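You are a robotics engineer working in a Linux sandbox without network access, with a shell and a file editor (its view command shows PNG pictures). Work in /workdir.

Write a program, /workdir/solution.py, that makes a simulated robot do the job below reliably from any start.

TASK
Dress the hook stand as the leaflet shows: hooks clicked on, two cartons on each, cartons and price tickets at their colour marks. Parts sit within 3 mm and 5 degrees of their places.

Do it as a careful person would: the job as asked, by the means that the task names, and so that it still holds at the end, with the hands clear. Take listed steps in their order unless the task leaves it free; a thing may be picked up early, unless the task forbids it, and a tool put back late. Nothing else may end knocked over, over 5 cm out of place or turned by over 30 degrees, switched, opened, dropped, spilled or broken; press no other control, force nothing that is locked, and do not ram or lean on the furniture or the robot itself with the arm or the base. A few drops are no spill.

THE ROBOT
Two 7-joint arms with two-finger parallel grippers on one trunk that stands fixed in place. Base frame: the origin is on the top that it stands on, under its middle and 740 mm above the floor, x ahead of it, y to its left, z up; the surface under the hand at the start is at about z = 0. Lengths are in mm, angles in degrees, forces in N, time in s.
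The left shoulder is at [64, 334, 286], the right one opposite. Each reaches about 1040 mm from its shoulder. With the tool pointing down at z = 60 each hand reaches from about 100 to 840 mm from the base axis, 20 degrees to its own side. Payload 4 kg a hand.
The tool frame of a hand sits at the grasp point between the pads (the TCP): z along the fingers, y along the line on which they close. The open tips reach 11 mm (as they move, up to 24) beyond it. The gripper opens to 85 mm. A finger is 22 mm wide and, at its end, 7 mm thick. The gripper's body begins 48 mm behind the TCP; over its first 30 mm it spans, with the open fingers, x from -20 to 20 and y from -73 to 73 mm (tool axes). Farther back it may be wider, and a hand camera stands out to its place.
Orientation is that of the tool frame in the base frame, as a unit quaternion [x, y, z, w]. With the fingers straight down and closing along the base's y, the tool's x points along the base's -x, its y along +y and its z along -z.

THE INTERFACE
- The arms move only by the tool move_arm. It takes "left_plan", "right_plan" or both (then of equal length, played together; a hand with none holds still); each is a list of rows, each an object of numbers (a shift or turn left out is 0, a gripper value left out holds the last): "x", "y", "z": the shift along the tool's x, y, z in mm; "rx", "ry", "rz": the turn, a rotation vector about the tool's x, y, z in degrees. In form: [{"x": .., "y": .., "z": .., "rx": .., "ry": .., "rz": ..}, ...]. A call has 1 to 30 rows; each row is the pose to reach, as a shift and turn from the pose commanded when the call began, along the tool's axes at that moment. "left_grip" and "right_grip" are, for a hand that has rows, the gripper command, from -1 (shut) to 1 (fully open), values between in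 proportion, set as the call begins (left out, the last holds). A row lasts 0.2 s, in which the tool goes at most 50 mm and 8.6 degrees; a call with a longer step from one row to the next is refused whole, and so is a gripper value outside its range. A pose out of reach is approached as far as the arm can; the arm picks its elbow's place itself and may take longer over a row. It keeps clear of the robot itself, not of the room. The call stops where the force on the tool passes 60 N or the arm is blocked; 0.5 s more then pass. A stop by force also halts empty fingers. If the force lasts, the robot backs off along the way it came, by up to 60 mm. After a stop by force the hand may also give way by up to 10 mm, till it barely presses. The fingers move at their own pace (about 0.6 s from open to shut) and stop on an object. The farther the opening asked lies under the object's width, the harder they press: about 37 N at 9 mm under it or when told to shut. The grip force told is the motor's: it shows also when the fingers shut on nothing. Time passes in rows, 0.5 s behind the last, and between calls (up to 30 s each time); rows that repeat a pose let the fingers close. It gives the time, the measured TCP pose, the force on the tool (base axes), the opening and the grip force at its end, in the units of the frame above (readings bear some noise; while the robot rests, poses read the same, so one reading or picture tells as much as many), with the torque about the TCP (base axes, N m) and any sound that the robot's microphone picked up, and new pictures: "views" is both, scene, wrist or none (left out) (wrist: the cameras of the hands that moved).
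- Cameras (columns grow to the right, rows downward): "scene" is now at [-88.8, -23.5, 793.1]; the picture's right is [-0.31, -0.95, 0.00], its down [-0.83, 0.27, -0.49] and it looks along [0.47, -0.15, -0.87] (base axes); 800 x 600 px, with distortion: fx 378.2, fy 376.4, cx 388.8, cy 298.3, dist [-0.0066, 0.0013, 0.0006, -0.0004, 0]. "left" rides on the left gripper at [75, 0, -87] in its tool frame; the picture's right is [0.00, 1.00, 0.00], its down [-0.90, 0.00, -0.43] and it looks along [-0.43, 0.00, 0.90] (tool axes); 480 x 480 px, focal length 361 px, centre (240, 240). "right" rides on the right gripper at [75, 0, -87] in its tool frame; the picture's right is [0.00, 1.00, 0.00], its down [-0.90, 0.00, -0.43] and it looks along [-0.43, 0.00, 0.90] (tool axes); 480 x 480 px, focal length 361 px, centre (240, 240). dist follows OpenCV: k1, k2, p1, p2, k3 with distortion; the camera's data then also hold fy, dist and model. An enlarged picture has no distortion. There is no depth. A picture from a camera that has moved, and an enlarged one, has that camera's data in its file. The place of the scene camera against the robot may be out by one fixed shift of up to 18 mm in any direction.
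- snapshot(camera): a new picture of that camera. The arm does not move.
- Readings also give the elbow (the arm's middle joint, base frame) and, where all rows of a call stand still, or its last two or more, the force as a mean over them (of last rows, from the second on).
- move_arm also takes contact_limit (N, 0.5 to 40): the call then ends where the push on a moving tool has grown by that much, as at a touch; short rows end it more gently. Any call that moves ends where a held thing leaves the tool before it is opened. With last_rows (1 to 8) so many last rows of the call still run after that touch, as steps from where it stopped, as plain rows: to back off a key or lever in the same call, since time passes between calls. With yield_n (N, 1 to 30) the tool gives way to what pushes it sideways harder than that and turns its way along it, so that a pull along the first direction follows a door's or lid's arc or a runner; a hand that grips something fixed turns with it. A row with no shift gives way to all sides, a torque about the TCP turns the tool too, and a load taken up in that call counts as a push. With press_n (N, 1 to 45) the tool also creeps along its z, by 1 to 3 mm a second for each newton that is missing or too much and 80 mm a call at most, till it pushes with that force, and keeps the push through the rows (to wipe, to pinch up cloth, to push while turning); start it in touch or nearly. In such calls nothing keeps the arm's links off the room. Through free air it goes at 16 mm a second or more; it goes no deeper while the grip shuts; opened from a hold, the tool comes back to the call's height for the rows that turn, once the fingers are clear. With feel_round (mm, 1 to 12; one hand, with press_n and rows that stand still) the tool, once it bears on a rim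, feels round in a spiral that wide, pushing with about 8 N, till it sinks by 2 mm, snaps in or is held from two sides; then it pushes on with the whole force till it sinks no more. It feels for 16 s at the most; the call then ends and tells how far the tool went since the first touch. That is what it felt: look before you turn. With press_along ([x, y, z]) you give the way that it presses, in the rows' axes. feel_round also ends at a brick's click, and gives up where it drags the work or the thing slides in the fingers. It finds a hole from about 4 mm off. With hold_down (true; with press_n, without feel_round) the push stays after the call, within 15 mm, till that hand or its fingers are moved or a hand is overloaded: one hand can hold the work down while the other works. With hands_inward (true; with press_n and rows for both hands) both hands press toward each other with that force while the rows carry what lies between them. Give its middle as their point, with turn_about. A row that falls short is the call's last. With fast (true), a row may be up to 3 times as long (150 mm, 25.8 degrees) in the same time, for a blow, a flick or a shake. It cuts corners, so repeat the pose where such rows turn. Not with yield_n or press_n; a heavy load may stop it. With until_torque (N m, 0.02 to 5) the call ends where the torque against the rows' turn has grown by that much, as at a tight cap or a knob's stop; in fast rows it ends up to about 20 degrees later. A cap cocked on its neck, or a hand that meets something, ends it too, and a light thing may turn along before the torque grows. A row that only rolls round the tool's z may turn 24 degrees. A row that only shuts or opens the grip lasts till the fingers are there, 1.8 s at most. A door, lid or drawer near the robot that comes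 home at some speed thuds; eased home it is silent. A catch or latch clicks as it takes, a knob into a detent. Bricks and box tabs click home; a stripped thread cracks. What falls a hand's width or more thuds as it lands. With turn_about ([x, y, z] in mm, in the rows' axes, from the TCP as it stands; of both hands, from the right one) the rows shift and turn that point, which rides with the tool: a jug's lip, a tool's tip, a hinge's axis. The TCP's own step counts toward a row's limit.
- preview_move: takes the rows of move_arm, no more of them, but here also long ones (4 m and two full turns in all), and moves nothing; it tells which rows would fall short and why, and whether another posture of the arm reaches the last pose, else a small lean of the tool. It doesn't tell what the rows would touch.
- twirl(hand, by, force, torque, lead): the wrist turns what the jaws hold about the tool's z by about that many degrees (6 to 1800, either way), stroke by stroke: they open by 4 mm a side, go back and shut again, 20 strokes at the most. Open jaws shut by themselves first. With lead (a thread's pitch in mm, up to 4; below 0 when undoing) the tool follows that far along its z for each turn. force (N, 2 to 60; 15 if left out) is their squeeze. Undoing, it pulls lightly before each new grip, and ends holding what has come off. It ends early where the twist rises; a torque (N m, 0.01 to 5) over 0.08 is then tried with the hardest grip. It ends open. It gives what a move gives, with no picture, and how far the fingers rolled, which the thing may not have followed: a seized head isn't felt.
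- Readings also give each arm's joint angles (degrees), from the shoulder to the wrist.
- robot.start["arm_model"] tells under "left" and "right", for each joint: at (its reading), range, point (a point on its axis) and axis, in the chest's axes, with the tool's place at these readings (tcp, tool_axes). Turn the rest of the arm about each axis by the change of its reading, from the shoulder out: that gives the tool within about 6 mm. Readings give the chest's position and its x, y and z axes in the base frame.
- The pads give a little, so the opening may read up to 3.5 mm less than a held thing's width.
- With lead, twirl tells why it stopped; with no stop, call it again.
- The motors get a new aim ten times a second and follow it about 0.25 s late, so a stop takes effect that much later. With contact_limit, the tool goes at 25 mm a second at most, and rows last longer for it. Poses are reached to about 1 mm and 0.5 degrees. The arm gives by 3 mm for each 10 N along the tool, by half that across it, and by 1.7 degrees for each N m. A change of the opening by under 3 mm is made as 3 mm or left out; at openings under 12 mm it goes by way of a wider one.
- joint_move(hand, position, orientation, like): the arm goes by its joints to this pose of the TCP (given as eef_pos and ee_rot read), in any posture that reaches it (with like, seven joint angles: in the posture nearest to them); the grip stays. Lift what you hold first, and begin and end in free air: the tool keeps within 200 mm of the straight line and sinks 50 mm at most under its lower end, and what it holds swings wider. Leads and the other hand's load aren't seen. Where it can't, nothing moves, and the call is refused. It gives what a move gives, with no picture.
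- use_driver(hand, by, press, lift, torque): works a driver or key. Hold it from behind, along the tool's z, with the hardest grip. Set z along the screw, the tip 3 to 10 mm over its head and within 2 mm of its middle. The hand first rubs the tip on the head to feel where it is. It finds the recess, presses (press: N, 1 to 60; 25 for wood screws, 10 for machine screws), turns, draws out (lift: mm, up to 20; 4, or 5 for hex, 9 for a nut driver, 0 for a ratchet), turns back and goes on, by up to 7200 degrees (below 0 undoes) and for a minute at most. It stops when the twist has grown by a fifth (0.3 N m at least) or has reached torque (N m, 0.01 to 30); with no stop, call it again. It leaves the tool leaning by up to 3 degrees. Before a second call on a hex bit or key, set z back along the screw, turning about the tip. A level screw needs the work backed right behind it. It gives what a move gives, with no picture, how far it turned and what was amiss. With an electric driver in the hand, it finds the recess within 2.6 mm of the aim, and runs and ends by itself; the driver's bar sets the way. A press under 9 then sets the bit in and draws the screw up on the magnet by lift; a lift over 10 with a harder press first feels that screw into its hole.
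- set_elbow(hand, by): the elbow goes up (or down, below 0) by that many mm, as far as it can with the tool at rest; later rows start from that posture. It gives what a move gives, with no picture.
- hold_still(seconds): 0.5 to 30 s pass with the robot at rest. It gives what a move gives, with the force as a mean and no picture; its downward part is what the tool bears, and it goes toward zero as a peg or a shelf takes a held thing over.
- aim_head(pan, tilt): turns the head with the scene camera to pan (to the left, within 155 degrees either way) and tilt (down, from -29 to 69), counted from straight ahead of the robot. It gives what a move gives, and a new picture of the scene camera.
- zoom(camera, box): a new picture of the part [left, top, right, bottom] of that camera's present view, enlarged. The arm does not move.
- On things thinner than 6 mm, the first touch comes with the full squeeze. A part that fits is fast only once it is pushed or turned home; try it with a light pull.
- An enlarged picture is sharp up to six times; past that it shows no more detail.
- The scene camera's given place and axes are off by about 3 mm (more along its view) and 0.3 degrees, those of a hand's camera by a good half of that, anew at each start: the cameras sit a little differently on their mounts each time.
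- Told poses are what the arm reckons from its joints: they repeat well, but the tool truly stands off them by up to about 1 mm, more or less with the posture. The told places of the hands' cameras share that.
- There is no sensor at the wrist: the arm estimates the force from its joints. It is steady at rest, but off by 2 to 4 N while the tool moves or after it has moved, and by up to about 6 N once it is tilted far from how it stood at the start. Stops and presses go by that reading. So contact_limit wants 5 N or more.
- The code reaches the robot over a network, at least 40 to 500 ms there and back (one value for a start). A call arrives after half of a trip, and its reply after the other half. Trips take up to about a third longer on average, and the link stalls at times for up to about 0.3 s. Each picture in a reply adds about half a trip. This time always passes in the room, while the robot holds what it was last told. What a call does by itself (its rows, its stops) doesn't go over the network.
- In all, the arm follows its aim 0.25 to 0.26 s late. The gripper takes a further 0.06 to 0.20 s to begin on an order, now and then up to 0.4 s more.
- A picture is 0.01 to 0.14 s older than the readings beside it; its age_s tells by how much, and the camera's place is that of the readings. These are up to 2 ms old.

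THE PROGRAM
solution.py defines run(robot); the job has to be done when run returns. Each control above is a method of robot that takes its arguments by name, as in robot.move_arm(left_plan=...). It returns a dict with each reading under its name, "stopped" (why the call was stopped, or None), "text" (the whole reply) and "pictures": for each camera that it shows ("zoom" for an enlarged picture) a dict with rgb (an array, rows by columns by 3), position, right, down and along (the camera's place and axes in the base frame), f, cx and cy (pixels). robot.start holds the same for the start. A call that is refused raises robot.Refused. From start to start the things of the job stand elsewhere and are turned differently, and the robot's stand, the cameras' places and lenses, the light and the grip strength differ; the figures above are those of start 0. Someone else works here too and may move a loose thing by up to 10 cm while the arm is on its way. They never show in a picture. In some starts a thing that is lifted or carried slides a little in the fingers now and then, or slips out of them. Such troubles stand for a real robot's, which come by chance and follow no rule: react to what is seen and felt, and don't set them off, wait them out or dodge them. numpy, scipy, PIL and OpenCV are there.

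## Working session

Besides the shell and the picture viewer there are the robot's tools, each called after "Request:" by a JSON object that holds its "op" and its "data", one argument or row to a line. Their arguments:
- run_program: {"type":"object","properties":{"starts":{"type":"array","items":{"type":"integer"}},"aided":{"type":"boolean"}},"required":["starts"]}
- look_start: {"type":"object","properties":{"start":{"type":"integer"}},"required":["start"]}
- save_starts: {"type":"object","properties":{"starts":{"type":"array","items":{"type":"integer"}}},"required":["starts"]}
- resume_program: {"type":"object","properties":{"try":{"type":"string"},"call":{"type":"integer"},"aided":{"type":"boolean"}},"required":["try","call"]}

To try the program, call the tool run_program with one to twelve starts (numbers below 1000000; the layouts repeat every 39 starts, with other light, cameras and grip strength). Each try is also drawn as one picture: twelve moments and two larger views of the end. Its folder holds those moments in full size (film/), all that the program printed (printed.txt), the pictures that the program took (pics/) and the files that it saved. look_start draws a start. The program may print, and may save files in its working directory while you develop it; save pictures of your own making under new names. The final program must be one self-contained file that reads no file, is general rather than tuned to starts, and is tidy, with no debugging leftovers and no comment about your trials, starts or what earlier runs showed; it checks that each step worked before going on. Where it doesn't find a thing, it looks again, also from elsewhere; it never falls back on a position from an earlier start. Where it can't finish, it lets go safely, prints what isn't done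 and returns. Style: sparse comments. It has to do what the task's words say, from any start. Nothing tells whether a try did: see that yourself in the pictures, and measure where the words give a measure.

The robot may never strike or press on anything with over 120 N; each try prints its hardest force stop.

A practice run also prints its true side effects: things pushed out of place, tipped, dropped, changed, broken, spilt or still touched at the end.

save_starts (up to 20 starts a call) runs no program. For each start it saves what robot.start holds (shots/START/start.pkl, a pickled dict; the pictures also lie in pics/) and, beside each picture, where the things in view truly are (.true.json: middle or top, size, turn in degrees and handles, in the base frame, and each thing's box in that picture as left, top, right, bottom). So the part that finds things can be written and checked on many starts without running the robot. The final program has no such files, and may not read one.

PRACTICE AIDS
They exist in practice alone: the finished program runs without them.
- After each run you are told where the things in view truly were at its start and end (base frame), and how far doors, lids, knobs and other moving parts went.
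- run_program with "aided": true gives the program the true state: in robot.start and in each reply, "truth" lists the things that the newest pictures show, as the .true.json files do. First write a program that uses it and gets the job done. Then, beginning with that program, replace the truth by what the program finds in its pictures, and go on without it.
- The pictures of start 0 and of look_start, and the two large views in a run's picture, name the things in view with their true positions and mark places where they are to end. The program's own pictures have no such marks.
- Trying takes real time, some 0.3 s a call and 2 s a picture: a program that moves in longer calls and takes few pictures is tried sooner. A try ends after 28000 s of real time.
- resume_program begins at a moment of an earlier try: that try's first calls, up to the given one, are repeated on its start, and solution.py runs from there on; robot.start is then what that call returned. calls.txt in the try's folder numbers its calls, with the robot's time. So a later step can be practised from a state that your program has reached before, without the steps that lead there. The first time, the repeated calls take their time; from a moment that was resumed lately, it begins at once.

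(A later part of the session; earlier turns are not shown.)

```bash
cd /workdir && sed -n 1,300p src/f_work.py
```

```text
# ---------------------------------------------------------------- looking about

def head_search(robot):
    """The head's view and the stand in it; the head turns if the stand isn't in sight."""
    picture, (pan, tilt) = robot.start["pictures"]["scene"], robot.start["head pan, tilt"]
    for turn in (0, 25, -25, 55, -55):
        if turn:
            picture = robot.aim_head(pan=float(pan + turn), tilt=float(tilt))["pictures"]["scene"]
        view = View(picture, camera_of(picture))
        result = find_stand(view, itertools.product(range(160, 520, 110), range(-440, 441, 110)))
        if result.support > 0.5:
            return view, level(result.X, 0.0)
    raise Trouble("the stand is not in sight")


def level(X, z):
    return pose(*X[:2, 3], z, heading(X))


class Scout:
    """Takes the nearer arm about the table and keeps the world up to date with what its camera sees."""

    def __init__(self, robot):
        head, stand = head_search(robot)
        self.arm, self.other = sorted((Arm(robot, side) for side in ("left", "right")),
                                      key=lambda arm: np.linalg.norm(arm.reach.shoulder - stand[:3, 3]))
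        self.world = World(stand, self.arm.reach.shoulder, self.other.reach.shoulder)
        self.world.chart(head)
        self.load = self.in_hand = None
        self.came_from = self.arm.tool

    def planner(self, *without):
        return Planner(self.arm.reach, self.world, (self.load, *without))

    def make_room(self):
        x, y, _ = self.other.reach.shoulder
        self.other.fold(pose(x + 400, y, 1020, pitch=-110, roll=180))
        if np.abs(self.arm.read("joint angles") - self.arm.reach.solve(self.arm.tool)[0]).max() > 90:
            self.arm.fold(raised(self.arm.tool, 60))

    def balls(self, opening=0.0):
        balls = hand_balls(round(max(self.arm.gap, opening)))
        return np.vstack([balls, load_balls(self.load.shape, self.in_hand)]) if self.load else balls

    def travel(self, B, opening=None):
        """Go to B by a clear way and take a picture there."""
        arm = self.arm
        arcs = self.planner().route(arm.tool, B, self.balls(opening or 0.0), bool(self.load), self.came_from)
        self.came_from = arm.aim = arm.tool
        arm.go(*arcs, opening=opening, look=True)
        note("travel", len(arcs), six(arm.tool), np.round(apart(arm.tool, B), 1), arm.read("joint angles").round(), "sag", round(arm.sag()))
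        if arm.sag() > 70:
            arm.lift_elbow()
        if max(apart(arm.tool, B)) > 6:
            arm.go(B, look=True)
            if max(apart(arm.tool, B)) > 6:
                raise Trouble("the arm falls short")
        return arm.view

    def viewpoints(self, target, distance, sides, slants):
        planner, balls = self.planner(), self.balls(0.0 if self.load else FULL_GAP)
        for side, slant in itertools.product(sides, slants):
            B = looking(target, distance, side, slant)
            if self.arm.reach.room(B) > 4 and lowest(B, balls) > LAYER + 15 and planner.gap(B, balls) > 18:
                yield B

    def view_of(self, target, distance, sides, slants, suits=None):
        """A picture from the first of these viewpoints that suits and that the hand gets to."""
        for B in filter(suits or (lambda _: True), self.viewpoints(target, distance, sides, slants)):
            with contextlib.suppress(Trouble):
                return self.travel(B, None if self.load else FULL_GAP)
        raise Trouble("there is no place to look from")

    def calibrate(self):
        """Three views of the stand give its place, the camera's seat on the hand and the order of the colours."""
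        arm, world = self.arm, self.world
        for _ in range(3):
            S = world.stand
            sides = heading(S) + np.array([-65, 0, 65]) * np.sign(-arm.reach.shoulder[1])
            views = [self.view_of(carry(S, (70, 0, 40)), 430, side + np.array([0, 25, -25, 50, -50]), (30, 20, 40, 10))
                     for side in sides]
            told = views[0].camera
            result = fit(STAND, "stand", S, views, (20, 20, 0.1, 0.02, 0.02, 3), 12, mount=(2, 2, 3, 0.2, 0.2, 0.2))
            shown, count = world.marks(views, result.X)
            world.colours = [COLOURS[i] for i in shown.argmax(1)]
            note("calibrate", six(result.X), np.round(result[1:], 2), world.colours, shown.max(1).round(), count)
            if result.support > 0.6 and len(set(world.colours)) == len(COLOURS) and all(shown.max(1) > 0.6 * count):
                arm.trim = arm.trim @ inv(told) @ views[0].camera
                world.set_stand(level(result.X, 0.0))
                return views
            self.seek_stand(arm.view)
        raise Trouble("the stand and its marks can't be made out")

    def seek_stand(self, view):
        x, y, _ = carry(self.world.stand, STAND.middle)
        result = find_stand(view, itertools.product((x - 60, x + 60), (y - 60, y + 60)))
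        note("seek stand", None if result.X is None else six(result.X), np.round(result[1:], 2))
        if result.support > 0.5:
            self.world.set_stand(level(result.X, 0.0))

    def sight_stand(self, reach=3.0):
        """Measure the stand in the newest picture; false if it isn't where it was."""
        world, view = self.world, self.arm.view
        blocks = Boxes(world.things() + HEAD_POLE)
        result = fit(STAND, "stand", world.stand, [view], (reach, reach, 0.7, 0.15, 0.15, reach / 4), reach, blocks=blocks)
        shown, count = world.marks([view], result.X)
        astray = sum(row.sum() - row[COLOURS.index(colour)] for row, colour in zip(shown, world.colours))
        note("stand", six(result.X), np.round(result[1:], 2), round(astray), count.sum())
        if result.support < 0.5 and result.seen > 15 or astray > max(5, 0.3 * count.sum()):
            return False
        if result.seen > 70:
            world.set_stand(level(result.X, np.clip(result.X[2, 3], -2, 2)))
        return True

    def find_stand_again(self):
        for side in (0, 50, -50):
            S = self.world.stand
            view = self.view_of(carry(S, (60, 0, 40)), 520, (heading(S) + side, heading(S)), (15, 25, 5, 35))
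            if not self.sight_stand():
                self.seek_stand(view)
            if self.sight_stand():
                return
        raise Trouble("the stand can't be found")

    def notice(self):
        self.world.check(self.arm.view, [self.load])
        self.world.search([self.arm.view], [self.load])

    def hunt(self, wanted, limit, views=(), fallen=False):
        """Look over the table, the likeliest places first and from changing sides, while `wanted()` lists parts."""
        world, views, shoulder = self.world, list(views), self.arm.reach.shoulder
        fresh = 1.0 * (np.linalg.norm(CELLS - shoulder, axis=1) < 900)

        def worth(B):
            view = self.arm.foresee(B)
            novel = min((np.linalg.norm(view.eye - old.eye) / 250 for old in views), default=1.0)
            return want[world.in_sight(view)].sum() * (0.3 + 0.7 * min(novel, 1.0))

        for _ in range(limit):
            if not wanted():
                break
            want = world.likely(wanted()) * fresh
            target = CELLS[cv2.GaussianBlur(want.reshape(GRID.shape[:2]), (0, 0), 4).argmax()] + (0, 0, 20)
            sides = math.degrees(math.atan2(*(target - shoulder)[1::-1])) + np.array([0, 45, -45, 90, -90])
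            poses = [B for distance in (430, 500) for B in self.viewpoints(target, distance, sides, (10, 30, -10, -30))]
            fresh *= 1 - 0.5 * (np.linalg.norm(CELLS - target, axis=1) < 120)
            for B in sorted(poses, key=worth, reverse=True)[:3]:
                with contextlib.suppress(Trouble):
                    views.append(self.travel(B, FULL_GAP))
                    fresh[world.in_sight(views[-1])] *= 0.4
                    world.check(views[-1])
                    world.search(views, fallen=fallen)
                    world.chart(views[-1])
                    note("hunt", target.round(), len(world.known()))
                    break

    def survey(self):
        """Find the hooks, the cartons and the rack of tickets."""
        world = self.world
        views = self.calibrate()
        for n, view in enumerate(views, 1):
            world.search(views[n:] + views[:n])
            world.chart(view)

        def wanted():
            racked = any(part.shape is TICKET for part in world.known())
            return [part for part in world.parts if part.X is None and not (racked and part.shape is TICKET)]

        self.hunt(wanted, 10, views)


# ---------------------------------------------------------------- the work

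CARTON_SQUEEZE = 5.5
SWING = 1.2
LOOSE = (3, 3, 1.5, 3, 2, 3)
SETTLED = {HOOK: LOOSE, CARTON: (3, 3, 0.5, 0.7, 1, 3), TICKET: (1, 1.5, 1.5, 1, 2, 1)}
SLIDES = sorted(itertools.product(range(0, 31, 6), range(-72, 73, 12)), key=lambda s: s[0] + abs(s[1]))


class Dresser(Scout):
    def __init__(self, robot):
        super().__init__(robot)
        self.jobs, self.trail, self.glimpse = [], [], None

    def left(self):
        return [job for job in self.jobs if not any(part.job is job for part in self.world.parts)]

    def dress(self):
        """Do the steps in their order; within a step, the job that has been tried least."""
        self.make_room()
        self.survey()
        self.jobs, tries = jobs_for(self.world.colours), Counter()
        while self.left():
            step = self.left()[0].step
            job = min((job for job in self.left() if job.step == step), key=lambda job: tries[job.name])
            tries[job.name] += 1
            if tries[job.name] > 6:
                raise Trouble(f"the {job.name} can't be fitted")
            note("=====", job.name)
            try:
                self.do(job)
                if job.step > 0 and all(other.step > job.step for other in self.left()):
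                    self.inspect()
            except Trouble as trouble:
                note("TROUBLE", trouble)
                self.back_out(job)
            if self.load:
                self.put_aside(job)

    def do(self, job):
        for _ in range(4):
            plan = self.choose(job)
            threaded = plan.part.shape is CARTON and plan.part.on_stand is not None and plan.spot is None
            self.take(plan)
            if threaded:
                self.arm.go(self.arm.aim, look=True)
                self.sight_load(SLIDES[:1])
                return self.settle(job)
            self.lift()
            if plan.spot is None:
                return self.place(job)
            self.set_down(plan.spot)

    def place(self, job):
        """Fit the part in the hand; when that goes wrong and it is still held, draw back and try again."""
        for nudge in (0.0, 1.0, -1.0):
            self.check_hold(job)
            try:
                self.approach(job)
                return {HOOK: self.clip_on, CARTON: self.hang, TICKET: self.slot_in}[job.shape](job, nudge)
            except Trouble as trouble:
                note("trouble", trouble)
                self.back_out(job)
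                if not self.load:
                    return

    def choose(self, job):
        kind = [p for p in self.world.parts if p.shape is job.shape and p.paint == job.paint and p.job is None]
        missing = [part for part in kind if part.X is None]
        if any(part.last_seen is not None for part in missing) or missing == kind:
            self.hunt(lambda: missing if all(part.X is None for part in missing) else [], 10, fallen=True)
        kind = [part for part in kind if part.X is not None]
        kind = [part for part in kind if part.on_stand is not None and abs(part.on_stand[1, 3] - job.goal[1, 3]) < 30] or kind
        plans = list(filter(None, (self.planner(part).direct(part, part.X, job) for part in kind)))
        if not any(plan.worth > 10 for plan in plans):
            plans += filter(None, (self.planner(part).shifting(part, job) for part in kind))
        plans = plans or self.clearing(kind, job)
        if not plans:
            for part in kind:
                part.forget()
            raise Trouble("there is no way to take the part")
        return max(plans, key=lambda plan: plan.worth)

    def clearing(self, parts, job):
        """Plans to shift a loose neighbour that stands in the way."""
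        plans = []
        for part, other in itertools.product(parts, self.world.known(parts)):
            if other.on_stand is None and np.linalg.norm(other.middle - part.middle) < 160:
                planner = self.planner(part, other)
                if planner.direct(part, part.X, job) or planner.shifting(part, job):
                    plans += filter(None, [self.planner(other).shifting(other, None)])
        return plans

    def work(self, *legs, **how):
        """Move among things; the way is kept, to back out by it."""
        self.trail.append(self.arm.aim)
        return self.arm.go(*legs, **how)

    def retrace(self):
        while self.trail:
            self.arm.go(self.trail[-1], step=15)
            self.trail.pop()

    def back_out(self, job):
        """Back to free air. A part that has left the fingers is looked for at its place, else it counts as lost."""
        arm, below = self.arm, self.arm.tool[:3, 3] * (1, 1, 0)
        for _ in range(3):
            with contextlib.suppress(Trouble):
                arm.wait()
                self.retrace()
                break
        self.trail = []
        if self.load and not arm.holding():
            part, self.load = self.load, None
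            part.forget()
            part.last_seen = below
            note("dropped", below.round())
            with contextlib.suppress(Trouble):
                if part.shape is job.shape and np.linalg.norm(below - (self.world.stand @ job.goal)[:3, 3]) < 200:
                    self.view_of(carry(self.world.stand @ job.goal, part.shape.middle), 300, [heading(self.world.stand)], (35, 45, 25))
                    self.examine(part, job)

    def take(self, plan):
        """Look at the part from above its hold, go down and grip it."""
        arm, world, part, hold, X, descent = self.arm, self.world, plan.part, plan.hold, plan.X, plan.descent
        note("take", part.paint, six(X), "worth", round(plan.worth, 1), "lean", six(hold.tool)[3:], descent.opening, len(descent.way), None if plan.spot is None else six(plan.spot))

        def suits(tool):
            view = arm.foresee(tool)
```

```bash
cd /workdir && sed -n 300,601p src/f_work.py
```

```text
            view = arm.foresee(tool)
            return view.shows(carry(X, part.shape.hull)).mean() > 0.7 and shows_face(view, part.shape, X)

        for _ in range(3):
            if suits(descent.way[-1]):
                self.travel(descent.way[-1], descent.opening)
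            else:
                side = math.degrees(math.atan2(*(descent.way[-1] @ CAMERA - X)[1::-1, 3]))
                self.view_of(part.middle, 330, side + np.array([0, 40, -40, 90, -90, 180]), (25, 40, 10), suits)
            self.notice()
            if part.X is None:
                raise Trouble("the part has gone")
            result = world.measure(part, part.X, [arm.view], 3.0)
            shift = part.shape.differs(X, result.X)
            note("  part", six(result.X), np.round(result[1:], 2), round(shift, 1))
            if not is_likely(result, part.shape):
                part.forget()
                raise Trouble("the part is not as it seemed")
            part.X = result.X
            X = min((part.X @ twin for twin in part.shape.twins), key=lambda Y: apart(X, Y)[1])
            descent = self.planner(part).taking(part.shape, X, hold)
            if descent.ease < 0.5:
                raise Trouble("there is no room for the hand")
            if shift < 10:
                break
        else:
            raise Trouble("the part doesn't stay in its place")
        tool, *way, top = descent.way
        if max(apart(arm.tool, top)) > 15:
            self.travel(top, descent.opening)
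        elif abs(descent.opening - arm.gap) > 3 or shift > 3:
            arm.go(top, opening=descent.opening)
        self.trail = [top]
        for M in [*way[::-1], tool]:
            first = between(arm.aim, M, min(1.0, 25 / max(apart(arm.aim, M)[0], 1)))
            if arm.go(first, M, touch=8) and apart(arm.tool, M)[0] > 2:
                raise Trouble("the hand met something")
            self.trail.append(M)
        self.trail.pop()
        arm.fingers(hold.width - CARTON_SQUEEZE if part.shape is CARTON else 0.0)
        note("  gap", arm.gap, arm.read("finger_force"), np.round(apart(arm.tool, tool), 1))
        if not arm.holding() or abs(arm.gap - hold.width) > 4:
            arm.fingers(descent.opening)
            raise Trouble("the grip missed")
        self.load, self.in_hand, self.glimpse, part.on_stand = part, inv(hold.tool), None, None

    def lift(self):
        arm = self.arm
        if arm.go(between(arm.aim, self.trail[-1], min(1.0, 14 / apart(arm.aim, self.trail[-1])[0])), touch=14):
            arm.fingers(arm.gap + 10)
            self.load = None
            raise Trouble("the part is stuck")
        self.trail[0] = raised(self.trail[0], max(0.0, LAYER + 30 - lowest(self.trail[0], self.balls())))
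        arm.go(*self.trail[::-1], step=30, look=True)
        self.trail = []
        self.sight_load()

    def lies_as_before(self):
        """Whether the print on the part in the hand is where the camera saw it last."""
        if self.arm.gap < 1.2:
            raise Trouble("the part has left the fingers")
        if self.glimpse is None or self.load.shape is HOOK:
            return False
        return same_print(self.glimpse[0], self.arm.view, self.load.shape.drawn.at(self.glimpse[1])[0])

    def sight_load(self, slides=SLIDES):
        """Measure how the part lies in the fingers."""
        arm, part, view, still = self.arm, self.load, self.arm.view, self.lies_as_before()
        tool, squeeze = view.camera @ inv(arm.mount), np.eye(4)
        pads, before, alike = tool @ pose(z=tip_reach(arm.gap) - 6), tool @ self.in_hand, self.world.alike(part)
        if part.shape is CARTON:
            axis = np.abs(self.in_hand[1, :3]).argmax()
            squeeze[axis, axis] = min(1.0, arm.gap / (2 * CARTON.solid.halves[0, axis]))
        spread, reach = ((0.3, 0.3, 0.3, 0.2, 0.5, 0.2), 2.0) if still else ((4, 1.5, 4, 0.7, 6, 0.7), 4.0)
        fits = []
        for sink, pitch in slides[:1] if still else slides:
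            X = raised(pads @ pose(pitch=pitch) @ inv(pads) @ before, -sink) @ squeeze
            fits.append(fit(part.shape, part.paint, X, [view], spread, reach, about=pads, alike=alike))
            if fits[-1].support > 0.85 and fits[-1].fill > 0.5 and fits[-1].seen > 45:
                break
        best = max(fits, key=lambda result: merit(result) + 0.08 * (result is fits[0]) - 5 / (result.seen + 1))
        X = best.X @ inv(squeeze)
        note("  load", still, six(inv(before) @ X), np.round(best[1:], 2), len(fits))
        if not is_likely(best, part.shape):
            self.glimpse = None
            raise Trouble("the part can't be made out in the hand")
        part.X, self.in_hand, self.glimpse = X, inv(tool) @ X, (view, X)

    def hold(self):
        return Hold(inv(self.in_hand), round(self.arm.gap), 0.0)

    def bring(self, on_stand):
        return self.world.stand @ on_stand @ inv(self.in_hand)

    def check_hold(self, job):
        if self.planner().fitting(job, self.hold()) < 1:
            raise Trouble("the part can't be fitted as it is held")

    def approach(self, job):
        """Bring the part before its place, and line it up by the camera."""
        self.travel(self.planner().gate(job, inv(self.in_hand)))
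        self.sight_load()
        if not self.sight_stand(7.0):
            self.find_stand_again()
            raise Trouble("the stand has been moved")
        self.notice()
        self.check_hold(job)
        self.work(self.bring(job.near), step=25, look=True)
        self.line_up(job.near)

    def line_up(self, on_stand):
        """Close to the stand: see that the part hasn't slid, and correct its pose."""
        for _ in range(4):
            if self.load.shape is HOOK:
                self.sight_load()
            elif not self.lies_as_before():
                raise Trouble("the part has slid")
            self.load.X = self.arm.tool @ self.in_hand
            if not self.sight_stand():
                raise Trouble("the stand is not where it was")
            error = self.load.shape.differs(self.load.X, self.world.stand @ on_stand)
            note("  line up", six(inv(self.world.stand @ on_stand) @ self.load.X), round(error, 1))
            if error < 2.5:
                return
            if self.arm.go(self.bring(on_stand), touch=6, look=True):
                raise Trouble("the part met something")
        raise Trouble("the part won't line up")

    def let_go(self, job):
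        part = self.load
        self.arm.fingers(self.arm.gap + RELEASE[part.shape] + (part.shape is CARTON))
        part.X, part.on_stand = self.world.stand @ job.goal, job.goal
        self.load, self.trail = None, []
        return part

    def clip_on(self, job, nudge):
        arm, shift = self.arm, pose(0.6 * nudge)
        if self.work(self.bring(raised(job.near @ shift, -2)), self.bring(raised(job.goal @ shift, HOOK_LET_GO)), touch=7):
            raise Trouble("the hook caught on the rail")
        part = self.let_go(job)
        arm.go(raised(arm.aim, 45), step=15)
        self.press_home(part, job)

    def press_home(self, part, job):
        """Push the clip down with shut fingers until it clicks."""
        arm, world = self.arm, self.world
        presser = job.goal @ pose(-1, 0, 28, pitch=20, roll=180) @ pose(-11, 0, -tip_reach(0))
        arm.go(raised(world.stand @ presser, 25), opening=0, look=True)
        self.examine(part, job)
        if part.X is None or HOOK.differs(part.on_stand, job.goal) > 9:
            raise Trouble("the hook doesn't sit on the rail")
        presser, arm.heard = world.stand @ presser, ""
        for force in (24, 34):
            self.work(raised(presser, 6), raised(presser, -force / 2), touch=force)
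            note("  press", six(inv(presser) @ arm.tool), arm.read("force"), arm.heard)
            self.retrace()
            if "snap" in arm.heard:
                part.job, part.on_stand, part.X = job, job.goal, world.stand @ job.goal
                return arm.go(raised(presser, 50), opening=60)
        raise Trouble("the hook did not click")

    def hang(self, job, nudge):
        shift = pose(z=nudge)
        if self.work(self.bring(job.near @ shift @ pose(-2)), self.bring(self.threaded(job) @ shift), touch=6, look=True):
            raise Trouble("the carton caught on the hook")
        self.settle(job)

    @staticmethod
    def threaded(job):
        """Let go, a carton swings forward a little, as it bears on the sloping wire."""
        return job.goal @ pose(-SWING, 0, 3.5)

    def settle(self, job):
        arm, threaded = self.arm, self.threaded(job)
        self.line_up(threaded)
        arm.go(self.bring(threaded), self.bring(raised(threaded, -3.7)), step=2)
        part = self.let_go(job)
        self.withdraw(45, 35)
        self.accept(part, job)

    def slot_in(self, job, nudge):
        """Lower the ticket; where it meets the slot's rim, try a little farther back and forward."""
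        arm = self.arm
        self.trail.append(arm.aim)
        for shift in (0.0, -0.9, 0.9, -1.8, 1.8):
            goal = job.goal @ pose(shift + 0.5 * nudge)
            arm.go(self.bring(raised(goal, 13)), self.bring(raised(goal, -0.5)), touch=10)
            height = (inv(self.world.stand @ job.goal) @ arm.tool @ self.in_hand)[2, 3]
            note("  slot", shift, round(height, 1), arm.read("force"))
            if height < 3:
                break
            arm.go(raised(arm.aim, 5))
        else:
            raise Trouble("the ticket caught on its slot")
        part = self.let_go(job)
        self.withdraw(30, 70)
        self.accept(part, job)

    def withdraw(self, back, up):
        clear = self.arm.aim @ pose(z=-back)
        self.trail = [raised(clear, up), clear]
        self.arm.go(clear, raised(clear, up), step=15, look=True)
        self.trail = []

    def set_down(self, spot):
        arm, part = self.arm, self.load
        self.travel(hover(spot @ inv(self.in_hand), self.balls(), 30))
        self.sight_load()
        self.notice()
        tool = spot @ inv(self.in_hand)
        if self.planner().taking(part.shape, raised(spot, 8), self.hold(), extras=(14,)).ease < 1:
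            raise Trouble("there is no room to set the part down")
        self.work(raised(tool, arm.aim[2, 3] - tool[2, 3] - 15), raised(tool, 15), step=20)
        arm.go(raised(tool, -0.3), touch=6)
        self.release(spot)

    def release(self, X):
        arm, part = self.arm, self.load
        arm.fingers(min(arm.gap + 14, FULL_GAP))
        part.X, part.spread, self.load = X, RESTING, None
        arm.go(raised(arm.aim, 35), step=10)
        arm.go(self.trail[0], look=True)
        self.trail = []
        self.notice()

    def put_aside(self, job):
        """Set the held part down on a free place: properly if it can be made out, else by touch."""
        part = self.load
        spots = self.planner().free_spots(self.arm.tool[:3, 3])
        for rest, cell in [*zip(part.shape.rests, itertools.repeat(None)), *zip(itertools.repeat(None), spots[:4])]:
            try:
                if rest is not None:
                    spot = self.planner().parking(part, self.hold(), rest, spots, None)
                    if spot is not None:
                        self.set_down(spot)
                else:
                    self.travel(moved(self.arm.tool, cell + (0, 0, 220) - self.arm.tool[:3, 3]))
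                    self.work(raised(self.arm.aim, -lowest(self.arm.aim, hand_balls(self.arm.gap))), touch=6)
                    self.release(self.arm.tool @ self.in_hand)
                    part.forget()
            except Trouble as trouble:
                note("aside", trouble)
                self.back_out(job)
            if not self.load:
                return
        raise Trouble("there is nowhere to set the part down")

    def examine(self, part, job, views=None):
        """Measure a part at or near its place on the stand; if it isn't there, it counts as lost."""
        world, y = self.world, job.goal[1, 3]
        part.X = world.stand @ job.goal
        if views is None:
            self.sight_stand()
        starts = {HOOK: [job.goal @ pose(0, 0, z, pitch=pitch) for z in (8, 14, 20) for pitch in (0, 15)],
                  CARTON: [hanging(x, y) for x in range(14, int(HOOK_TIP), 6)],
                  TICKET: [job.goal @ pose(0, 0, z, roll=roll) for z in (0, 4, 9) for roll in (0, 8, -8)]}[part.shape]
        taken = [other.X for other in world.known([part]) if other.on_stand is not None and other.shape is part.shape]
        fits = []
        for start, spread in [(job.goal, SETTLED[part.shape]), *((start, LOOSE) for start in starts)]:
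            fits.append(world.measure(part, world.stand @ start, views or [self.arm.view], 3.5, spread))
            if any(part.shape.differs(other, fits[-1].X) < 12 for other in taken):
                fits.pop()
            elif fits[-1].support > 0.8 and fits[-1].fill > 0.5:
                break
        best = max(fits, key=lambda result: merit(result) + 0.08 * (result is fits[0]), default=Fit(None, 0.0, 0, 0.0))
        note("  examine", job.name, None if best.X is None else six(inv(world.stand @ job.goal) @ best.X), np.round(best[1:], 2), len(fits))
        if not is_likely(best, part.shape):
            part.forget()
        else:
            part.X, part.on_stand, part.spread = best.X, inv(world.stand) @ best.X, LOOSE

    def accept(self, part, job, views=None):
        """Count the job as done if the part sits right; one picture alone is trusted less than several."""
        self.examine(part, job, views)
        part.job = None
        if part.X is not None:
            distance, angle = apart(part.on_stand, job.goal, part.shape.middle)
            note("  off", np.round(carry(part.on_stand, part.shape.middle) - carry(job.goal, part.shape.middle), 1), round(angle, 1))
            if max(distance / 2.3, angle / 4) < (1 if views else 2):
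                part.job = job

    def inspect(self):
        """Measure the cartons and tickets from several sides; those that don't sit right are to be done again."""
        world, views = self.world, []
        for y, side, slant in ((-100, -25, 50), (0, 0, 20), (100, 25, 50)):
            S = world.stand
            views.append(self.view_of(carry(S, (60, y, 90)), 370, heading(S) + np.array([side, 0]), (slant, 35, 20)))
            if not self.sight_stand(5.0):
                self.find_stand_again()
                views = [self.arm.view]
        for part in world.parts:
            if part.job and part.shape is not HOOK:
                self.accept(part, part.job, views)


def run(robot):
    dresser = Dresser(robot)
    try:
        dresser.dress()
    except Trouble as trouble:
        print(trouble)
    print("left:", [job.name for job in dresser.left()])
```

```bash
cd /workdir && cat dev/build.sh dev/trace.py dev/replay.py dev/edit.py dev/sum.py dev/lib.py; ls; ls dev; ls runs 2>/dev/null | tail -20
```

```text
#!/bin/bash
# build.sh [extra file]: development build with tracing
cd /workdir
python3 - "$@" <<'PY'
import glob,sys
parts=[open(f).read() for f in sorted(glob.glob('src/*.py'))+sys.argv[1:]]
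open('solution.py','w').write('\n\n'.join(parts)+open('dev/trace.py').read())
PY
python3 -m py_compile solution.py


# ---- development only: record and trace
import pickle as _pickle, time as _time, traceback as _tb
_run = run
class _Tap:
    def __init__(s, robot):
        s.r, s.Refused, s.start, s.log, s.n = robot, robot.Refused, robot.start, [], 0
        s.keep('start', {}, robot.start)
    def keep(s, name, args, reply):
        r = dict(reply)
        if r.get('pictures'):
            r['pictures'] = {k: dict(p, rgb=cv2.imencode('.png', np.ascontiguousarray(p['rgb']))[1]) for k, p in r['pictures'].items()}
        with open('replies.pkl', 'ab') as f: _pickle.dump((name, args, r), f)
    def __getattr__(s, name):
        def call(**args):
            try:
                reply = getattr(s.r, name)(**args)
            except s.Refused as e:
                s.keep(name, args, {'refused': str(e)}); note('REFUSED', name, str(e)[:200]); raise
            s.n += 1; _T['n'] = s.n; _T['clock'] = reply.get('clock', _T['clock'])
            s.keep(name, args, reply)
            h = [l for l in reply.get('text', '').split('\n') if l.startswith('heard')]
            if reply.get('stopped') or h: note('  !', (reply.get('stopped') or '')[:150], h)
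            return reply
        return call
_T = dict(n=0, clock=0)
def note(*a):
    with open('trace.txt', 'a') as f: print(f"[{_T['n']:3d} {_T['clock']:6.1f}]", *a, file=f)
import warnings as _w; _w.simplefilter('ignore'); np.set_printoptions(suppress=True, linewidth=200)
def six(X):
    return np.round([*X[:3, 3], *Rotation.from_matrix(X[:3, :3]).as_euler('ZYX', degrees=True)], 1).tolist()
def run(robot):
    t = _time.process_time()
    try:
        _run(_Tap(robot))
    except Exception:
        note(_tb.format_exc()); print(_tb.format_exc())
    print('calls', _T['n'], 'clock', _T['clock'], 'cpu', round(_time.process_time() - t))
"""Replays a run's replies through the run's own solution.py; keeps, for each picture, the view and the world as it stood after it."""
import sys, pickle, copy, os, re
sys.path.insert(0, '/workdir/dev')
import lib
from lib import *
def snapshots(run):
    cache = f'/tmp/snap_{run}.pkl'
    if not os.path.exists(cache):
        src = open(f'/workdir/runs/{run}/solution.py').read().split('# ---- development only')[0]
        G = dict(note=lambda *a: None, six=six, __name__='old'); exec(src, G)
        R = Fake(run); out = {}; D = []
        kinds = {G['HOOK']: 'hook', G['CARTON']: 'carton', G['TICKET']: 'ticket'}
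        class Tap:
            start, Refused = R.start, R.Refused
            def __getattr__(s, name):
                def call(**a):
                    keep(); return getattr(R, name)(**a)
                return call
        def keep():
            if not D or not hasattr(D[0], 'world'): return
            d = D[0]; v = d.arm.view; r = R.log[min(R.i, len(R.log) - 1)][2]
            if v is None or d.arm.side not in (r.get('pictures') or {}): return
            out[R.i] = dict(side=d.arm.side, camera=v.camera, balance=v.balance, hand=v.hand, tool=v.camera @ inv(d.arm.mount), gap=d.arm.gap, stand=d.world.stand, in_hand=d.in_hand,
                world={k: copy.deepcopy(getattr(d.world, k)) for k in ('bare', 'top', 'room', 'strangers', 'colours', 'unsearched')}, shoulder=d.arm.reach.shoulder, mount=d.arm.mount,
                parts=[(kinds[p.shape], p.paint, p.X, p is d.load, p.on_stand) for p in d.world.parts])
        init = G['Scout'].__init__
        def hook(s, robot): D.append(s); init(s, robot)
        G['Scout'].__init__ = hook
        G['print'] = lambda *a: None
        try: G['run'](Tap())
        except BaseException as e: print('replay ended:', repr(e)[:100]); keep()
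        pickle.dump(out, open(cache, 'wb'))
    return pickle.load(open(cache, 'rb'))
SH = dict(hook=HOOK, carton=CARTON, ticket=TICKET)
class Run:
    def __init__(s, run):
        s.snap, s.log = snapshots(run), replies(run)
    def view(s, n):
        d = s.snap[max(m for m in s.snap if m <= n)]; n = max(m for m in s.snap if m <= n); v = View(s.log[n][2]['pictures'][d['side']], d['camera'], d['balance'], Arm.fingers_at(d['tool'], d['gap'])); v.d = d
        return v
    def world(s, n):
        d = s.snap[max(m for m in s.snap if m <= n)]; b = np.array([60., -330 if d['side'] == 'right' else 330, 286]); W = World(d['stand'], b, b * (1, -1, 1)); W.load = None
        W.top = (d['stand'][:2, 3] + (-490, -700), d['stand'][:2, 3] + (250, 700))
        if 'world' in d:
            W = World(d['stand'], d['shoulder'], d['shoulder'] * (1, -1, 1)); W.load = None
            for k, x in d['world'].items(): setattr(W, k, x)
        W.reach = Reach(s.log[0][2]['arm_model'][d['side']], np.array(s.log[0][2]['chest position']))
        for p, (k, c, X, held, on) in zip(W.parts, d['parts']):
            p.X, p.on_stand = X, on
            if held: W.load = p
        return W
    def show(s, n, k=1.25):
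        n = max(m for m in s.snap if m <= n)
        v, W = s.view(n), s.world(n); im = draw(v, [], k)
        for p in W.known():
            im = np.where((d := draw(v, [(p.shape, p.X, (255, 0, 255) if p is W.load else (255, 255, 0))], k, blocks=Boxes(W.screens([p])))) != draw(v, [], k), d, im)
        im = np.where((d := draw(v, [(STAND, W.stand, (0, 255, 0))], k, blocks=Boxes(W.things()))) != draw(v, [], k), d, im)
        im = im[::-1, ::-1].copy(); cv2.putText(im, str(n), (5, 20), 0, .7, (255, 255, 255), 2)
        return im
if __name__ == '__main__':
    r = Run(sys.argv[1]); ns = [int(a) for a in sys.argv[2:]]; k = 1.25 if len(ns) < 7 else .94
    grid([r.show(n, k) for n in ns], 3 if len(ns) < 7 else 4)
A,B,C,D,E,F=['/workdir/src/'+n+'.py' for n in ('a_geom','b_sight','c_arm','d_world','e_plan','f_work')]
def sub(path, old, new):
    s=open(path).read()
    assert s.count(old)==1, (path, s.count(old), old)
    open(path,'w').write(s.replace(old,new))
def cut(path, start, end, new):
    """replace from start up to (not including) end"""
    s=open(path).read()
    assert s.count(start)==1, (path, s.count(start), start)
    i=s.index(start); j=len(s) if end is None else s.index(end,i+len(start))
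    open(path,'w').write(s[:i]+new+s[j:])
"""sum.py PREFIX: troubles per run"""
import sys,glob,re
for d in sorted((d for a in sys.argv[1:] for d in glob.glob(f'/workdir/runs/{a}*')),key=lambda d:[int(x) for x in re.findall(r'\d+',d)]):
    L=open(d+'/trace.txt').read().splitlines(); job=''; print('##',d.split('/')[-1],L[-1][:12])
    for l in L:
        if '=====' in l: job=l.split('===== ')[1]
        elif re.search(r'TROUBLE|trouble|dropped|aside|lost|REFUSED|Error|seek stand|thud|pop|crack|left the tool',l): print('  ',job,'|',l[:170])
        elif 'slot' in l and 'slot 0.0' not in l: print('  ',job,'|',l[:100])
        elif '  off ' in l:
            v=[float(x) for x in re.findall(r'-?\d+\.\d*',l.split('off')[1])]
            if sum(x*x for x in v[:3])**.5>2 or v[3]>3.5: print('  ',job,'|',l[:100])
        elif '  load ' in l:
            v=eval(re.search(r'load \w+ (\[.*?\])',l).group(1))
            if max(map(abs,v))>3.5: print('  ',job,'|',l[:120])
        elif ' take ' in l and not l.endswith('None'): print('  ',job,'| shift',l[:170])
"""Loads the program's parts into one namespace, and saved pictures / truth."""
import glob, json, pickle, sys, os
import numpy as np, cv2
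def source():
    return '\n\n'.join(open(f).read() for f in sorted(glob.glob('/workdir/src/*.py')))
for _f in sorted(glob.glob('/workdir/src/*.py')):
    exec(compile(open(_f).read(), _f, 'exec'), globals())
def picture(path):
    path = path[:-4] if path.endswith('.png') else path
    c = json.load(open(path + '.json'))
    for k in ('position', 'right', 'down', 'along'): c[k] = np.array(c[k], float)
    c['rgb'] = cv2.imread(path + '.png')[:, :, ::-1].copy()
    return c
def start(n): return pickle.load(open(f'/workdir/shots/{n}/start.pkl', 'rb'))
NAMES = {'plaster': 'red', 'floss': 'green', 'bud': 'blue', 'hair tie': 'yellow'}
def truth_pose(t):
    c = t['centre']
    if 'hook' in t['name'] and 'stand' not in t['name']:
        return 'hook', 'metal', pose(c[0], c[1], 0.6, t['yaw'] - 90) @ pose(-40, 0, 0, pitch=5)
    for k in ('carton', 'ticket'):
        if t['name'].endswith(k):
            return k, NAMES[t['name'][:-len(k) - 1]], pose(c[0], c[1], t['foot_top_z'][0], t['yaw'] - 90)
    if 'hook stand' in t['name']:
        return 'stand', 'dark', pose(c[0], c[1], 0, t['yaw'] - 90) @ pose(-50)
    return t['name'], None, pose(*c, t['yaw'])
def truth(n):
    seen = {}
    for f in glob.glob(f'/workdir/shots/{n}/pics/*.true.json'):
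        for t in json.load(open(f))['things']: seen[(t['name'], tuple(t['centre']))] = t
    return [truth_pose(t) for t in seen.values()]
def draw(view, items, k=2, rot=False, blocks=None):
    """items: (shape, X, bgr)"""
    im = cv2.resize(np.clip(view.rgb[:, :, ::-1], 0, 255).astype(np.uint8), None, fx=k, fy=k, interpolation=cv2.INTER_CUBIC)
    for shape, X, col in items:
        e = view.edges(shape, X, 'metal', 1, blocks or NOTHING)
        if e is None: continue
        for (u, v), o in zip(view.project(e[0])[0] * k, e[5]):
            cv2.circle(im, (int((u - .5) * 16), int((v - .5) * 16)), 14 if o else 8, col, -1, cv2.LINE_AA, 4)
    return im[::-1, ::-1].copy() if rot else im
def classes(view):
    col = dict(table=(120, 160, 180), metal=(255, 255, 255), red=(0, 0, 255), green=(0, 200, 0), blue=(255, 80, 0), yellow=(0, 230, 255))
    return np.clip(sum(view.paint(k)[..., None] * np.array(c) for k, c in col.items()), 0, 255).astype(np.uint8)
def grid(ims, cols, path='/tmp/m.png'):
    h, w = max(i.shape[0] for i in ims), max(i.shape[1] for i in ims)
    ims = [np.pad(i, ((0, h - i.shape[0]), (0, w - i.shape[1]), (0, 0))) for i in ims]
    while len(ims) % cols: ims.append(ims[0] * 0)
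    cv2.imwrite(path, np.vstack([np.hstack(ims[i:i + cols]) for i in range(0, len(ims), cols)]))
def six(X):
    return np.round([*X[:3, 3], *Rotation.from_matrix(X[:3, :3]).as_euler('ZYX', degrees=True)], 1).tolist()
np.set_printoptions(suppress=True, linewidth=200)
def replies(run):
    out = []
    with open(f'/workdir/runs/{run}/replies.pkl', 'rb') as f:
        while True:
            try: name, args, r = pickle.load(f)
            except EOFError: return out
            for p in (r.get('pictures') or {}).values(): p['rgb'] = cv2.imdecode(p['rgb'], 1)
            out.append((name, args, r))
class Fake:
    class Refused(Exception): pass
    class End(BaseException): pass
    def __init__(s, run, upto=10**9):
        s.log = replies(run); s.start = s.log[0][2]; s.i = 0; s.upto = upto
    def __getattr__(s, name):
        def call(**args):
            s.i += 1
            if s.i >= min(len(s.log), s.upto + 1): raise Fake.End('end of record')
            n, a, r = s.log[s.i]
            if n != name: raise Fake.End(f'call {s.i}: recorded {n}, now {name}')
            if 'refused' in r: raise Fake.Refused(r['refused'])
            return r
        return call
def views_of(run, side):
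    R = Fake(run); arm = Arm(R, side); out = []
    for i, (name, a, r) in enumerate(R.log[1:], 1):
        if side in (r.get('pictures') or {}) and side + '_eef_pos' in r:
            arm.take_in(r); v = arm.develop(); v.n = i; v.tool = arm.tool; out.append(v)
    return R, arm, out

NOTES = False
def note(*a):
    if NOTES: print(*a)
__pycache__
dev
pics
runs
shots
solution.py
src
start0
ba.py
base.py
build.sh
cr.py
crop.py
edit.py
inhand.py
kin.py
lib.py
meas.py
mont.py
replay.py
stands.json
sum.py
t3.py
trace.py
011_start4
012_start0
013_start0
013_start1
013_start2
013_start3
014_start0
014_start1
015_start0
015_start1
015_start2
015_start3
015_start4
015_start5
016_start2
016_start4
016_start5
016_start6
016_start7
016_start8
```

```bash
cd /workdir && python3 dev/sum.py 016 | cut -c1-200 | head -120
```

```text
## 016_start2 [250  539.1]
   hook at the yellow mark | shift [ 53  136.8] take metal [121.7, -523.8, 0.4, 26.6, 4.8, -0.0] worth 2.0 lean [-90.0, 20.0, 180.0] 36.3 2 [149.2, -780.0, 0.6, 0.0, 5.0, 0.0]
   back red carton | [ 88  210.6] trouble the part has slid
   back red carton | [ 90  213.9]   ! stopped in row 5 (right hand): the held thing left the tool; the commanded pose is now the measured one []
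   back red carton | [ 93  218.7] dropped [ 234. -379.    0.]
   back green carton | [102  237.7] trouble the stand is not where it was
   back green carton | [106  244.8] trouble the stand is not where it was
   back green carton | [110  251.9] trouble the stand is not where it was
   back yellow carton | [137  308.1]   load False [0.1, 0.5, -4.9, 0.0, 0.6, 0.3] [  0.89 120.     0.99] 1
   back green carton | [158  353.3] trouble the part has slid
   back green carton | [161  359.3]   ! stopped in row 9 (right hand): the held thing left the tool; the commanded pose is now the measured one ['heard: thud']
   back green carton | [163  361.7] dropped [ 234. -293.    0.]
   back green carton | [175  390.4] trouble the stand is not where it was
   back green carton | [179  397.3] trouble the stand is not where it was
   back green carton | [183  404.4] trouble the stand is not where it was
   back green carton | [198  433.0] trouble the stand is not where it was
   back green carton | [202  440.1] trouble the stand is not where it was
   back green carton | [206  447.2] trouble the stand is not where it was
   front green carton | shift [239  516.3] take green [298.2, -294.5, 20.6, -32.2, -88.7, 33.3] worth -15.7 lean [180.0, 40.0, -0.0] 76 4 [425.0, -580.0, 11.0, -0.0, -90.0, 0.0]
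   front green carton | [246  531.5]   load False [12.7, -0.6, -1.0, 0.2, -36.6, -0.1] [ 0.96 76.    0.8 ] 34
   front green carton | [246  531.5] TROUBLE there is no clear way
   front green carton | [247  533.7] aside there is no clear way
   front green carton | [248  535.5] aside there is no clear way
   front green carton | [249  537.3] aside there is no clear way
   front green carton | [250  539.1] aside there is no clear way
## 016_start4 [391 1000.1]
    | [  0    0.0] REFUSED joint_move it found no way there; nothing moved
   hook at the yellow mark | [ 76  269.6] TROUBLE there is no way to take the part
   hook at the yellow mark | [ 88  339.7] TROUBLE there is no way to take the part
   back green carton | [127  451.9]   load False [-1.0, -0.4, -5.3, 0.0, 1.0, -0.4] [  0.9  122.     0.73] 1
   back yellow carton | [157  521.5]   off [-2.1  0.4 -0.5] 1.2
   front red carton | [163  538.4]   load False [-1.0, -0.7, -5.2, 0.1, 1.9, -0.4] [  0.9 113.    0.9] 2
   front green carton | [175  564.3] trouble the stand is not where it was
   front green carton | [178  569.2]   load False [-0.4, -0.2, -7.0, 0.0, 0.5, -0.1] [  0.9  113.     0.78] 1
   front green carton | [179  571.3] trouble the stand is not where it was
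   front green carton | [183  578.2] trouble the stand is not where it was
   front blue carton | shift [191  592.8] take blue [139.6, 15.4, -0.4, 108.6, -0.2, 0.4] worth 2.0 lean [90.0, 0.0, 180.0] 44 2 [180.0, 60.0, 0.0, 0.2, 0.0, 0.0]
   front blue carton | [210  638.2] trouble the stand is not where it was
   front blue carton | [214  645.3] trouble the stand is not where it was
   front blue carton | [218  652.5] trouble the stand is not where it was
   front green carton | [244  708.1]   load False [-0.7, -0.2, -4.7, 0.0, 0.6, -0.2] [  0.86 112.     0.71] 1
   front green carton | [245  710.1] trouble the stand is not where it was
   front blue carton | [261  742.2] trouble the stand is not where it was
   front blue carton | [265  749.4] trouble the stand is not where it was
   front blue carton | [269  756.6] trouble the stand is not where it was
   front blue carton | [284  784.1] trouble the stand is not where it was
   front blue carton | [288  791.3] trouble the stand is not where it was
   front blue carton | [292  798.4] trouble the stand is not where it was
   front blue carton | [307  826.5] trouble the stand is not where it was
   front blue carton | [311  833.6] trouble the stand is not where it was
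   front blue carton | [315  840.8] trouble the stand is not where it was
   front blue carton | [330  869.1] trouble the stand is not where it was
   front blue carton | [334  876.2] trouble the stand is not where it was
   front blue carton | [338  883.3] trouble the stand is not where it was
   front blue carton | [341  889.9]   load False [-0.7, -0.6, -5.5, 0.0, 0.7, -0.5] [  0.92 122.     0.93] 1
   front blue carton | [342  892.8]   ! stopped in row 7 (right hand): the held thing left the tool; the commanded pose is now the measured one []
   front blue carton | [342  892.8] aside stopped in row 7 (right hand): the held thing left the tool; the commanded pose is now the measured one
   front blue carton | [344  896.5]   ! stopped in row 8 (right hand): the held thing left the tool; the commanded pose is now the measured one []
   front blue carton | [346  898.9] dropped [225.  59.   0.]
   front blue carton | shift [347  903.0] take blue [224.0, 103.5, 25.5, 165.0, -0.6, 90.3] worth -8.0 lean [90.0, -88.0, 0.0] 44 2 [200.9, 100.7, 27.0, 25.2, 0.0, 90.0]
   front blue carton | shift [359  929.6] take blue [200.9, 100.7, 27.0, 25.2, 0.0, 90.0] worth 1.9 lean [-90.0, -52.0, 180.0] 44 2 [220.0, 60.0, 0.0, -89.8, 0.0, 0.0]
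   front blue carton | [379  977.4] trouble the stand is not where it was
   front blue carton | [383  984.6] trouble the stand is not where it was
   front blue carton | [387  991.7] trouble the stand is not where it was
## 016_start5 [281  830.2]
   front red carton | shift [130  402.0] take red [384.7, -638.5, -0.9, 152.2, -0.2, 0.3] worth 2.0 lean [90.0, 0.0, 180.0] 44 2 [420.0, -580.0, 0.0, -0.1, 0.0, 0.0]
   front blue carton | shift [164  493.7] take blue [259.3, 59.6, 8.8, 31.7, -0.1, -0.0] worth -7.5 lean [0.0, -24.0, 180.0] 72 2 [140.0, 140.0, 0.0, 180.0, 0.0, 0.0]
   front blue carton | [165  500.1] TROUBLE the part is not as it seemed
   red ticket | [204  612.1]   slot -0.9 -0.7 [-1.  -0.3  1.5]
   red ticket | [206  616.6]   off [-0.6 -0.3  2. ] 1.2
   green ticket | shift [206  616.6] take green [173.6, -125.3, 8.1, 18.8, -0.4, 0.6] worth 2.0 lean [90.0, 8.0, 180.0] 25 2 [180.0, 60.0, 0.0, -0.1, 0.0, 0.0]
   yellow ticket | shift [242  718.8] take yellow [137.2, -138.6, 6.9, 20.1, 0.2, 0.1] worth 2.0 lean [90.0, 16.0, 180.0] 25 2 [220.0, 60.0, 0.0, -0.0, 0.0, 0.0]
   yellow ticket | [243  724.8] TROUBLE the part is not as it seemed
   yellow ticket | shift [246  734.5] take yellow [139.8, -137.9, 8.8, -160.2, -11.0, -0.7] worth 2.0 lean [90.0, 0.0, 180.0] 25 2 [220.0, 60.0, 0.0, -0.0, 0.0, 0.0]
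   yellow ticket | [247  738.0] TROUBLE the part is not as it seemed
   yellow ticket | shift [250  748.5] take yellow [140.1, -139.7, 7.8, 18.9, 10.3, -2.1] worth 2.0 lean [90.0, 0.0, 180.0] 25 2 [220.0, 60.0, 0.0, -0.0, 0.0, 0.0]
   yellow ticket | [253  757.1] TROUBLE the part doesn't stay in its place
   yellow ticket | shift [254  759.5] take yellow [138.9, -140.8, 5.7, 18.9, 12.2, -2.0] worth 2.0 lean [90.0, 0.0, 180.0] 25 2 [220.0, 60.0, 0.0, -0.0, 0.0, 0.0]
   yellow ticket | [260  774.3]   load False [0.9, 3.3, 2.8, 0.8, -0.1, 3.9] [ 0.83 70.    0.99] 5
   yellow ticket | [276  812.8]   slot -0.9 -0.3 [ 1.6 -0.1  2.1]
## 016_start6 [ 93  187.2]
   hook at the blue mark | [ 49  137.4] TROUBLE the arm falls short
   hook at the yellow mark | [ 53  141.9] TROUBLE the arm falls short
   hook at the blue mark | [ 57  146.4] TROUBLE the arm falls short
   hook at the yellow mark | [ 61  150.9] TROUBLE the arm falls short
   hook at the blue mark | [ 65  155.4] TROUBLE the arm falls short
   hook at the yellow mark | [ 69  159.9] TROUBLE the arm falls short
   hook at the blue mark | [ 73  164.3] TROUBLE the arm falls short
   hook at the yellow mark | [ 77  169.1] TROUBLE the arm falls short
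   hook at the blue mark | [ 81  173.5] TROUBLE the arm falls short
   hook at the yellow mark | [ 85  178.0] TROUBLE the arm falls short
   hook at the blue mark | [ 89  182.5] TROUBLE the arm falls short
   hook at the yellow mark | [ 93  187.2] TROUBLE the arm falls short
## 016_start7 [301  628.5]
   hook at the yellow mark | shift [ 49  112.3] take metal [274.6, -476.3, -0.2, 0.3, 4.8, 0.1] worth 2.0 lean [-90.0, 16.0, 180.0] 36.3 2 [349.2, -539.9, 0.6, -0.1, 5.0, -0.0]
   front green carton | shift [135  304.2] take green [198.8, -631.0, -0.4, 80.0, 0.1, 0.0] worth 2.0 lean [0.0, 0.0, 180.0] 76 2 [260.0, -700.0, 0.0, -0.1, 0.0, 0.0]
   red ticket | [193  436.2]   slot -0.9 8.6 [-1.3  0.4 -0.2]
   red ticket | [195  438.5]   slot 0.9 8.1 [-1.3 -0.5  0.8]
   red ticket | [197  441.0]   slot -1.8 7.7 [ 0.8 -1.4  0.7]
   red ticket | [199  443.5]   slot 1.8 8.7 [-1.7 -1.3  0.4]
   red ticket | [200  444.2] trouble the ticket caught on its slot
   red ticket | [208  456.9]   slot -0.9 8.0 [-1.7  0.9  0.9]
   red ticket | [210  459.2]   slot 0.9 9.3 [-1.5  0.7 -0.7]
   red ticket | [212  461.7]   slot -1.8 7.8 [ 0.2 -0.1  0.6]
   red ticket | [214  464.1]   slot 1.8 8.9 [0.6 0.  0.2]
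   red ticket | [215  464.8] trouble the ticket caught on its slot
   red ticket | [223  477.5]   slot -0.9 8.0 [-0.5  1.8  0.1]
   red ticket | [225  479.8]   slot 0.9 7.5 [-1.2  0.1  1.1]
   red ticket | [227  482.2]   slot -1.8 9.9 [-0.9 -0.9  1.1]
   red ticket | [229  484.5]   slot 1.8 9.3 [ 0.4 -0.4  1.4]
   red ticket | [230  485.3] trouble the ticket caught on its slot
   green ticket | [249  522.7]   slot -0.9 -0.7 [-1.  -0.5  1.2]
   blue ticket | shift [251  526.2] take blue [97.9, -24.1, 6.9, 34.8, 0.1, -0.0] worth -5.8 lean [0.0, 52.0, 180.0] 60 4 [300.0, 60.0, 0.0, -0.0, 0.0, 0.0]
   yellow ticket | [284  593.3]   slot -0.9 -0.3 [ 0.3 -0.3  1.3]
   red ticket | [296  617.3]   slot -0.9 -0.7 [-2.   0.2  1.2]
   red ticket | [301  628.5]   off [2.2 0.4 0.5] 1.9
## 016_start8 [214  585.1]
   blue ticket | [199  545.5]   slot -0.9 -0.7 [ 0.4 -0.6  3.8]
```

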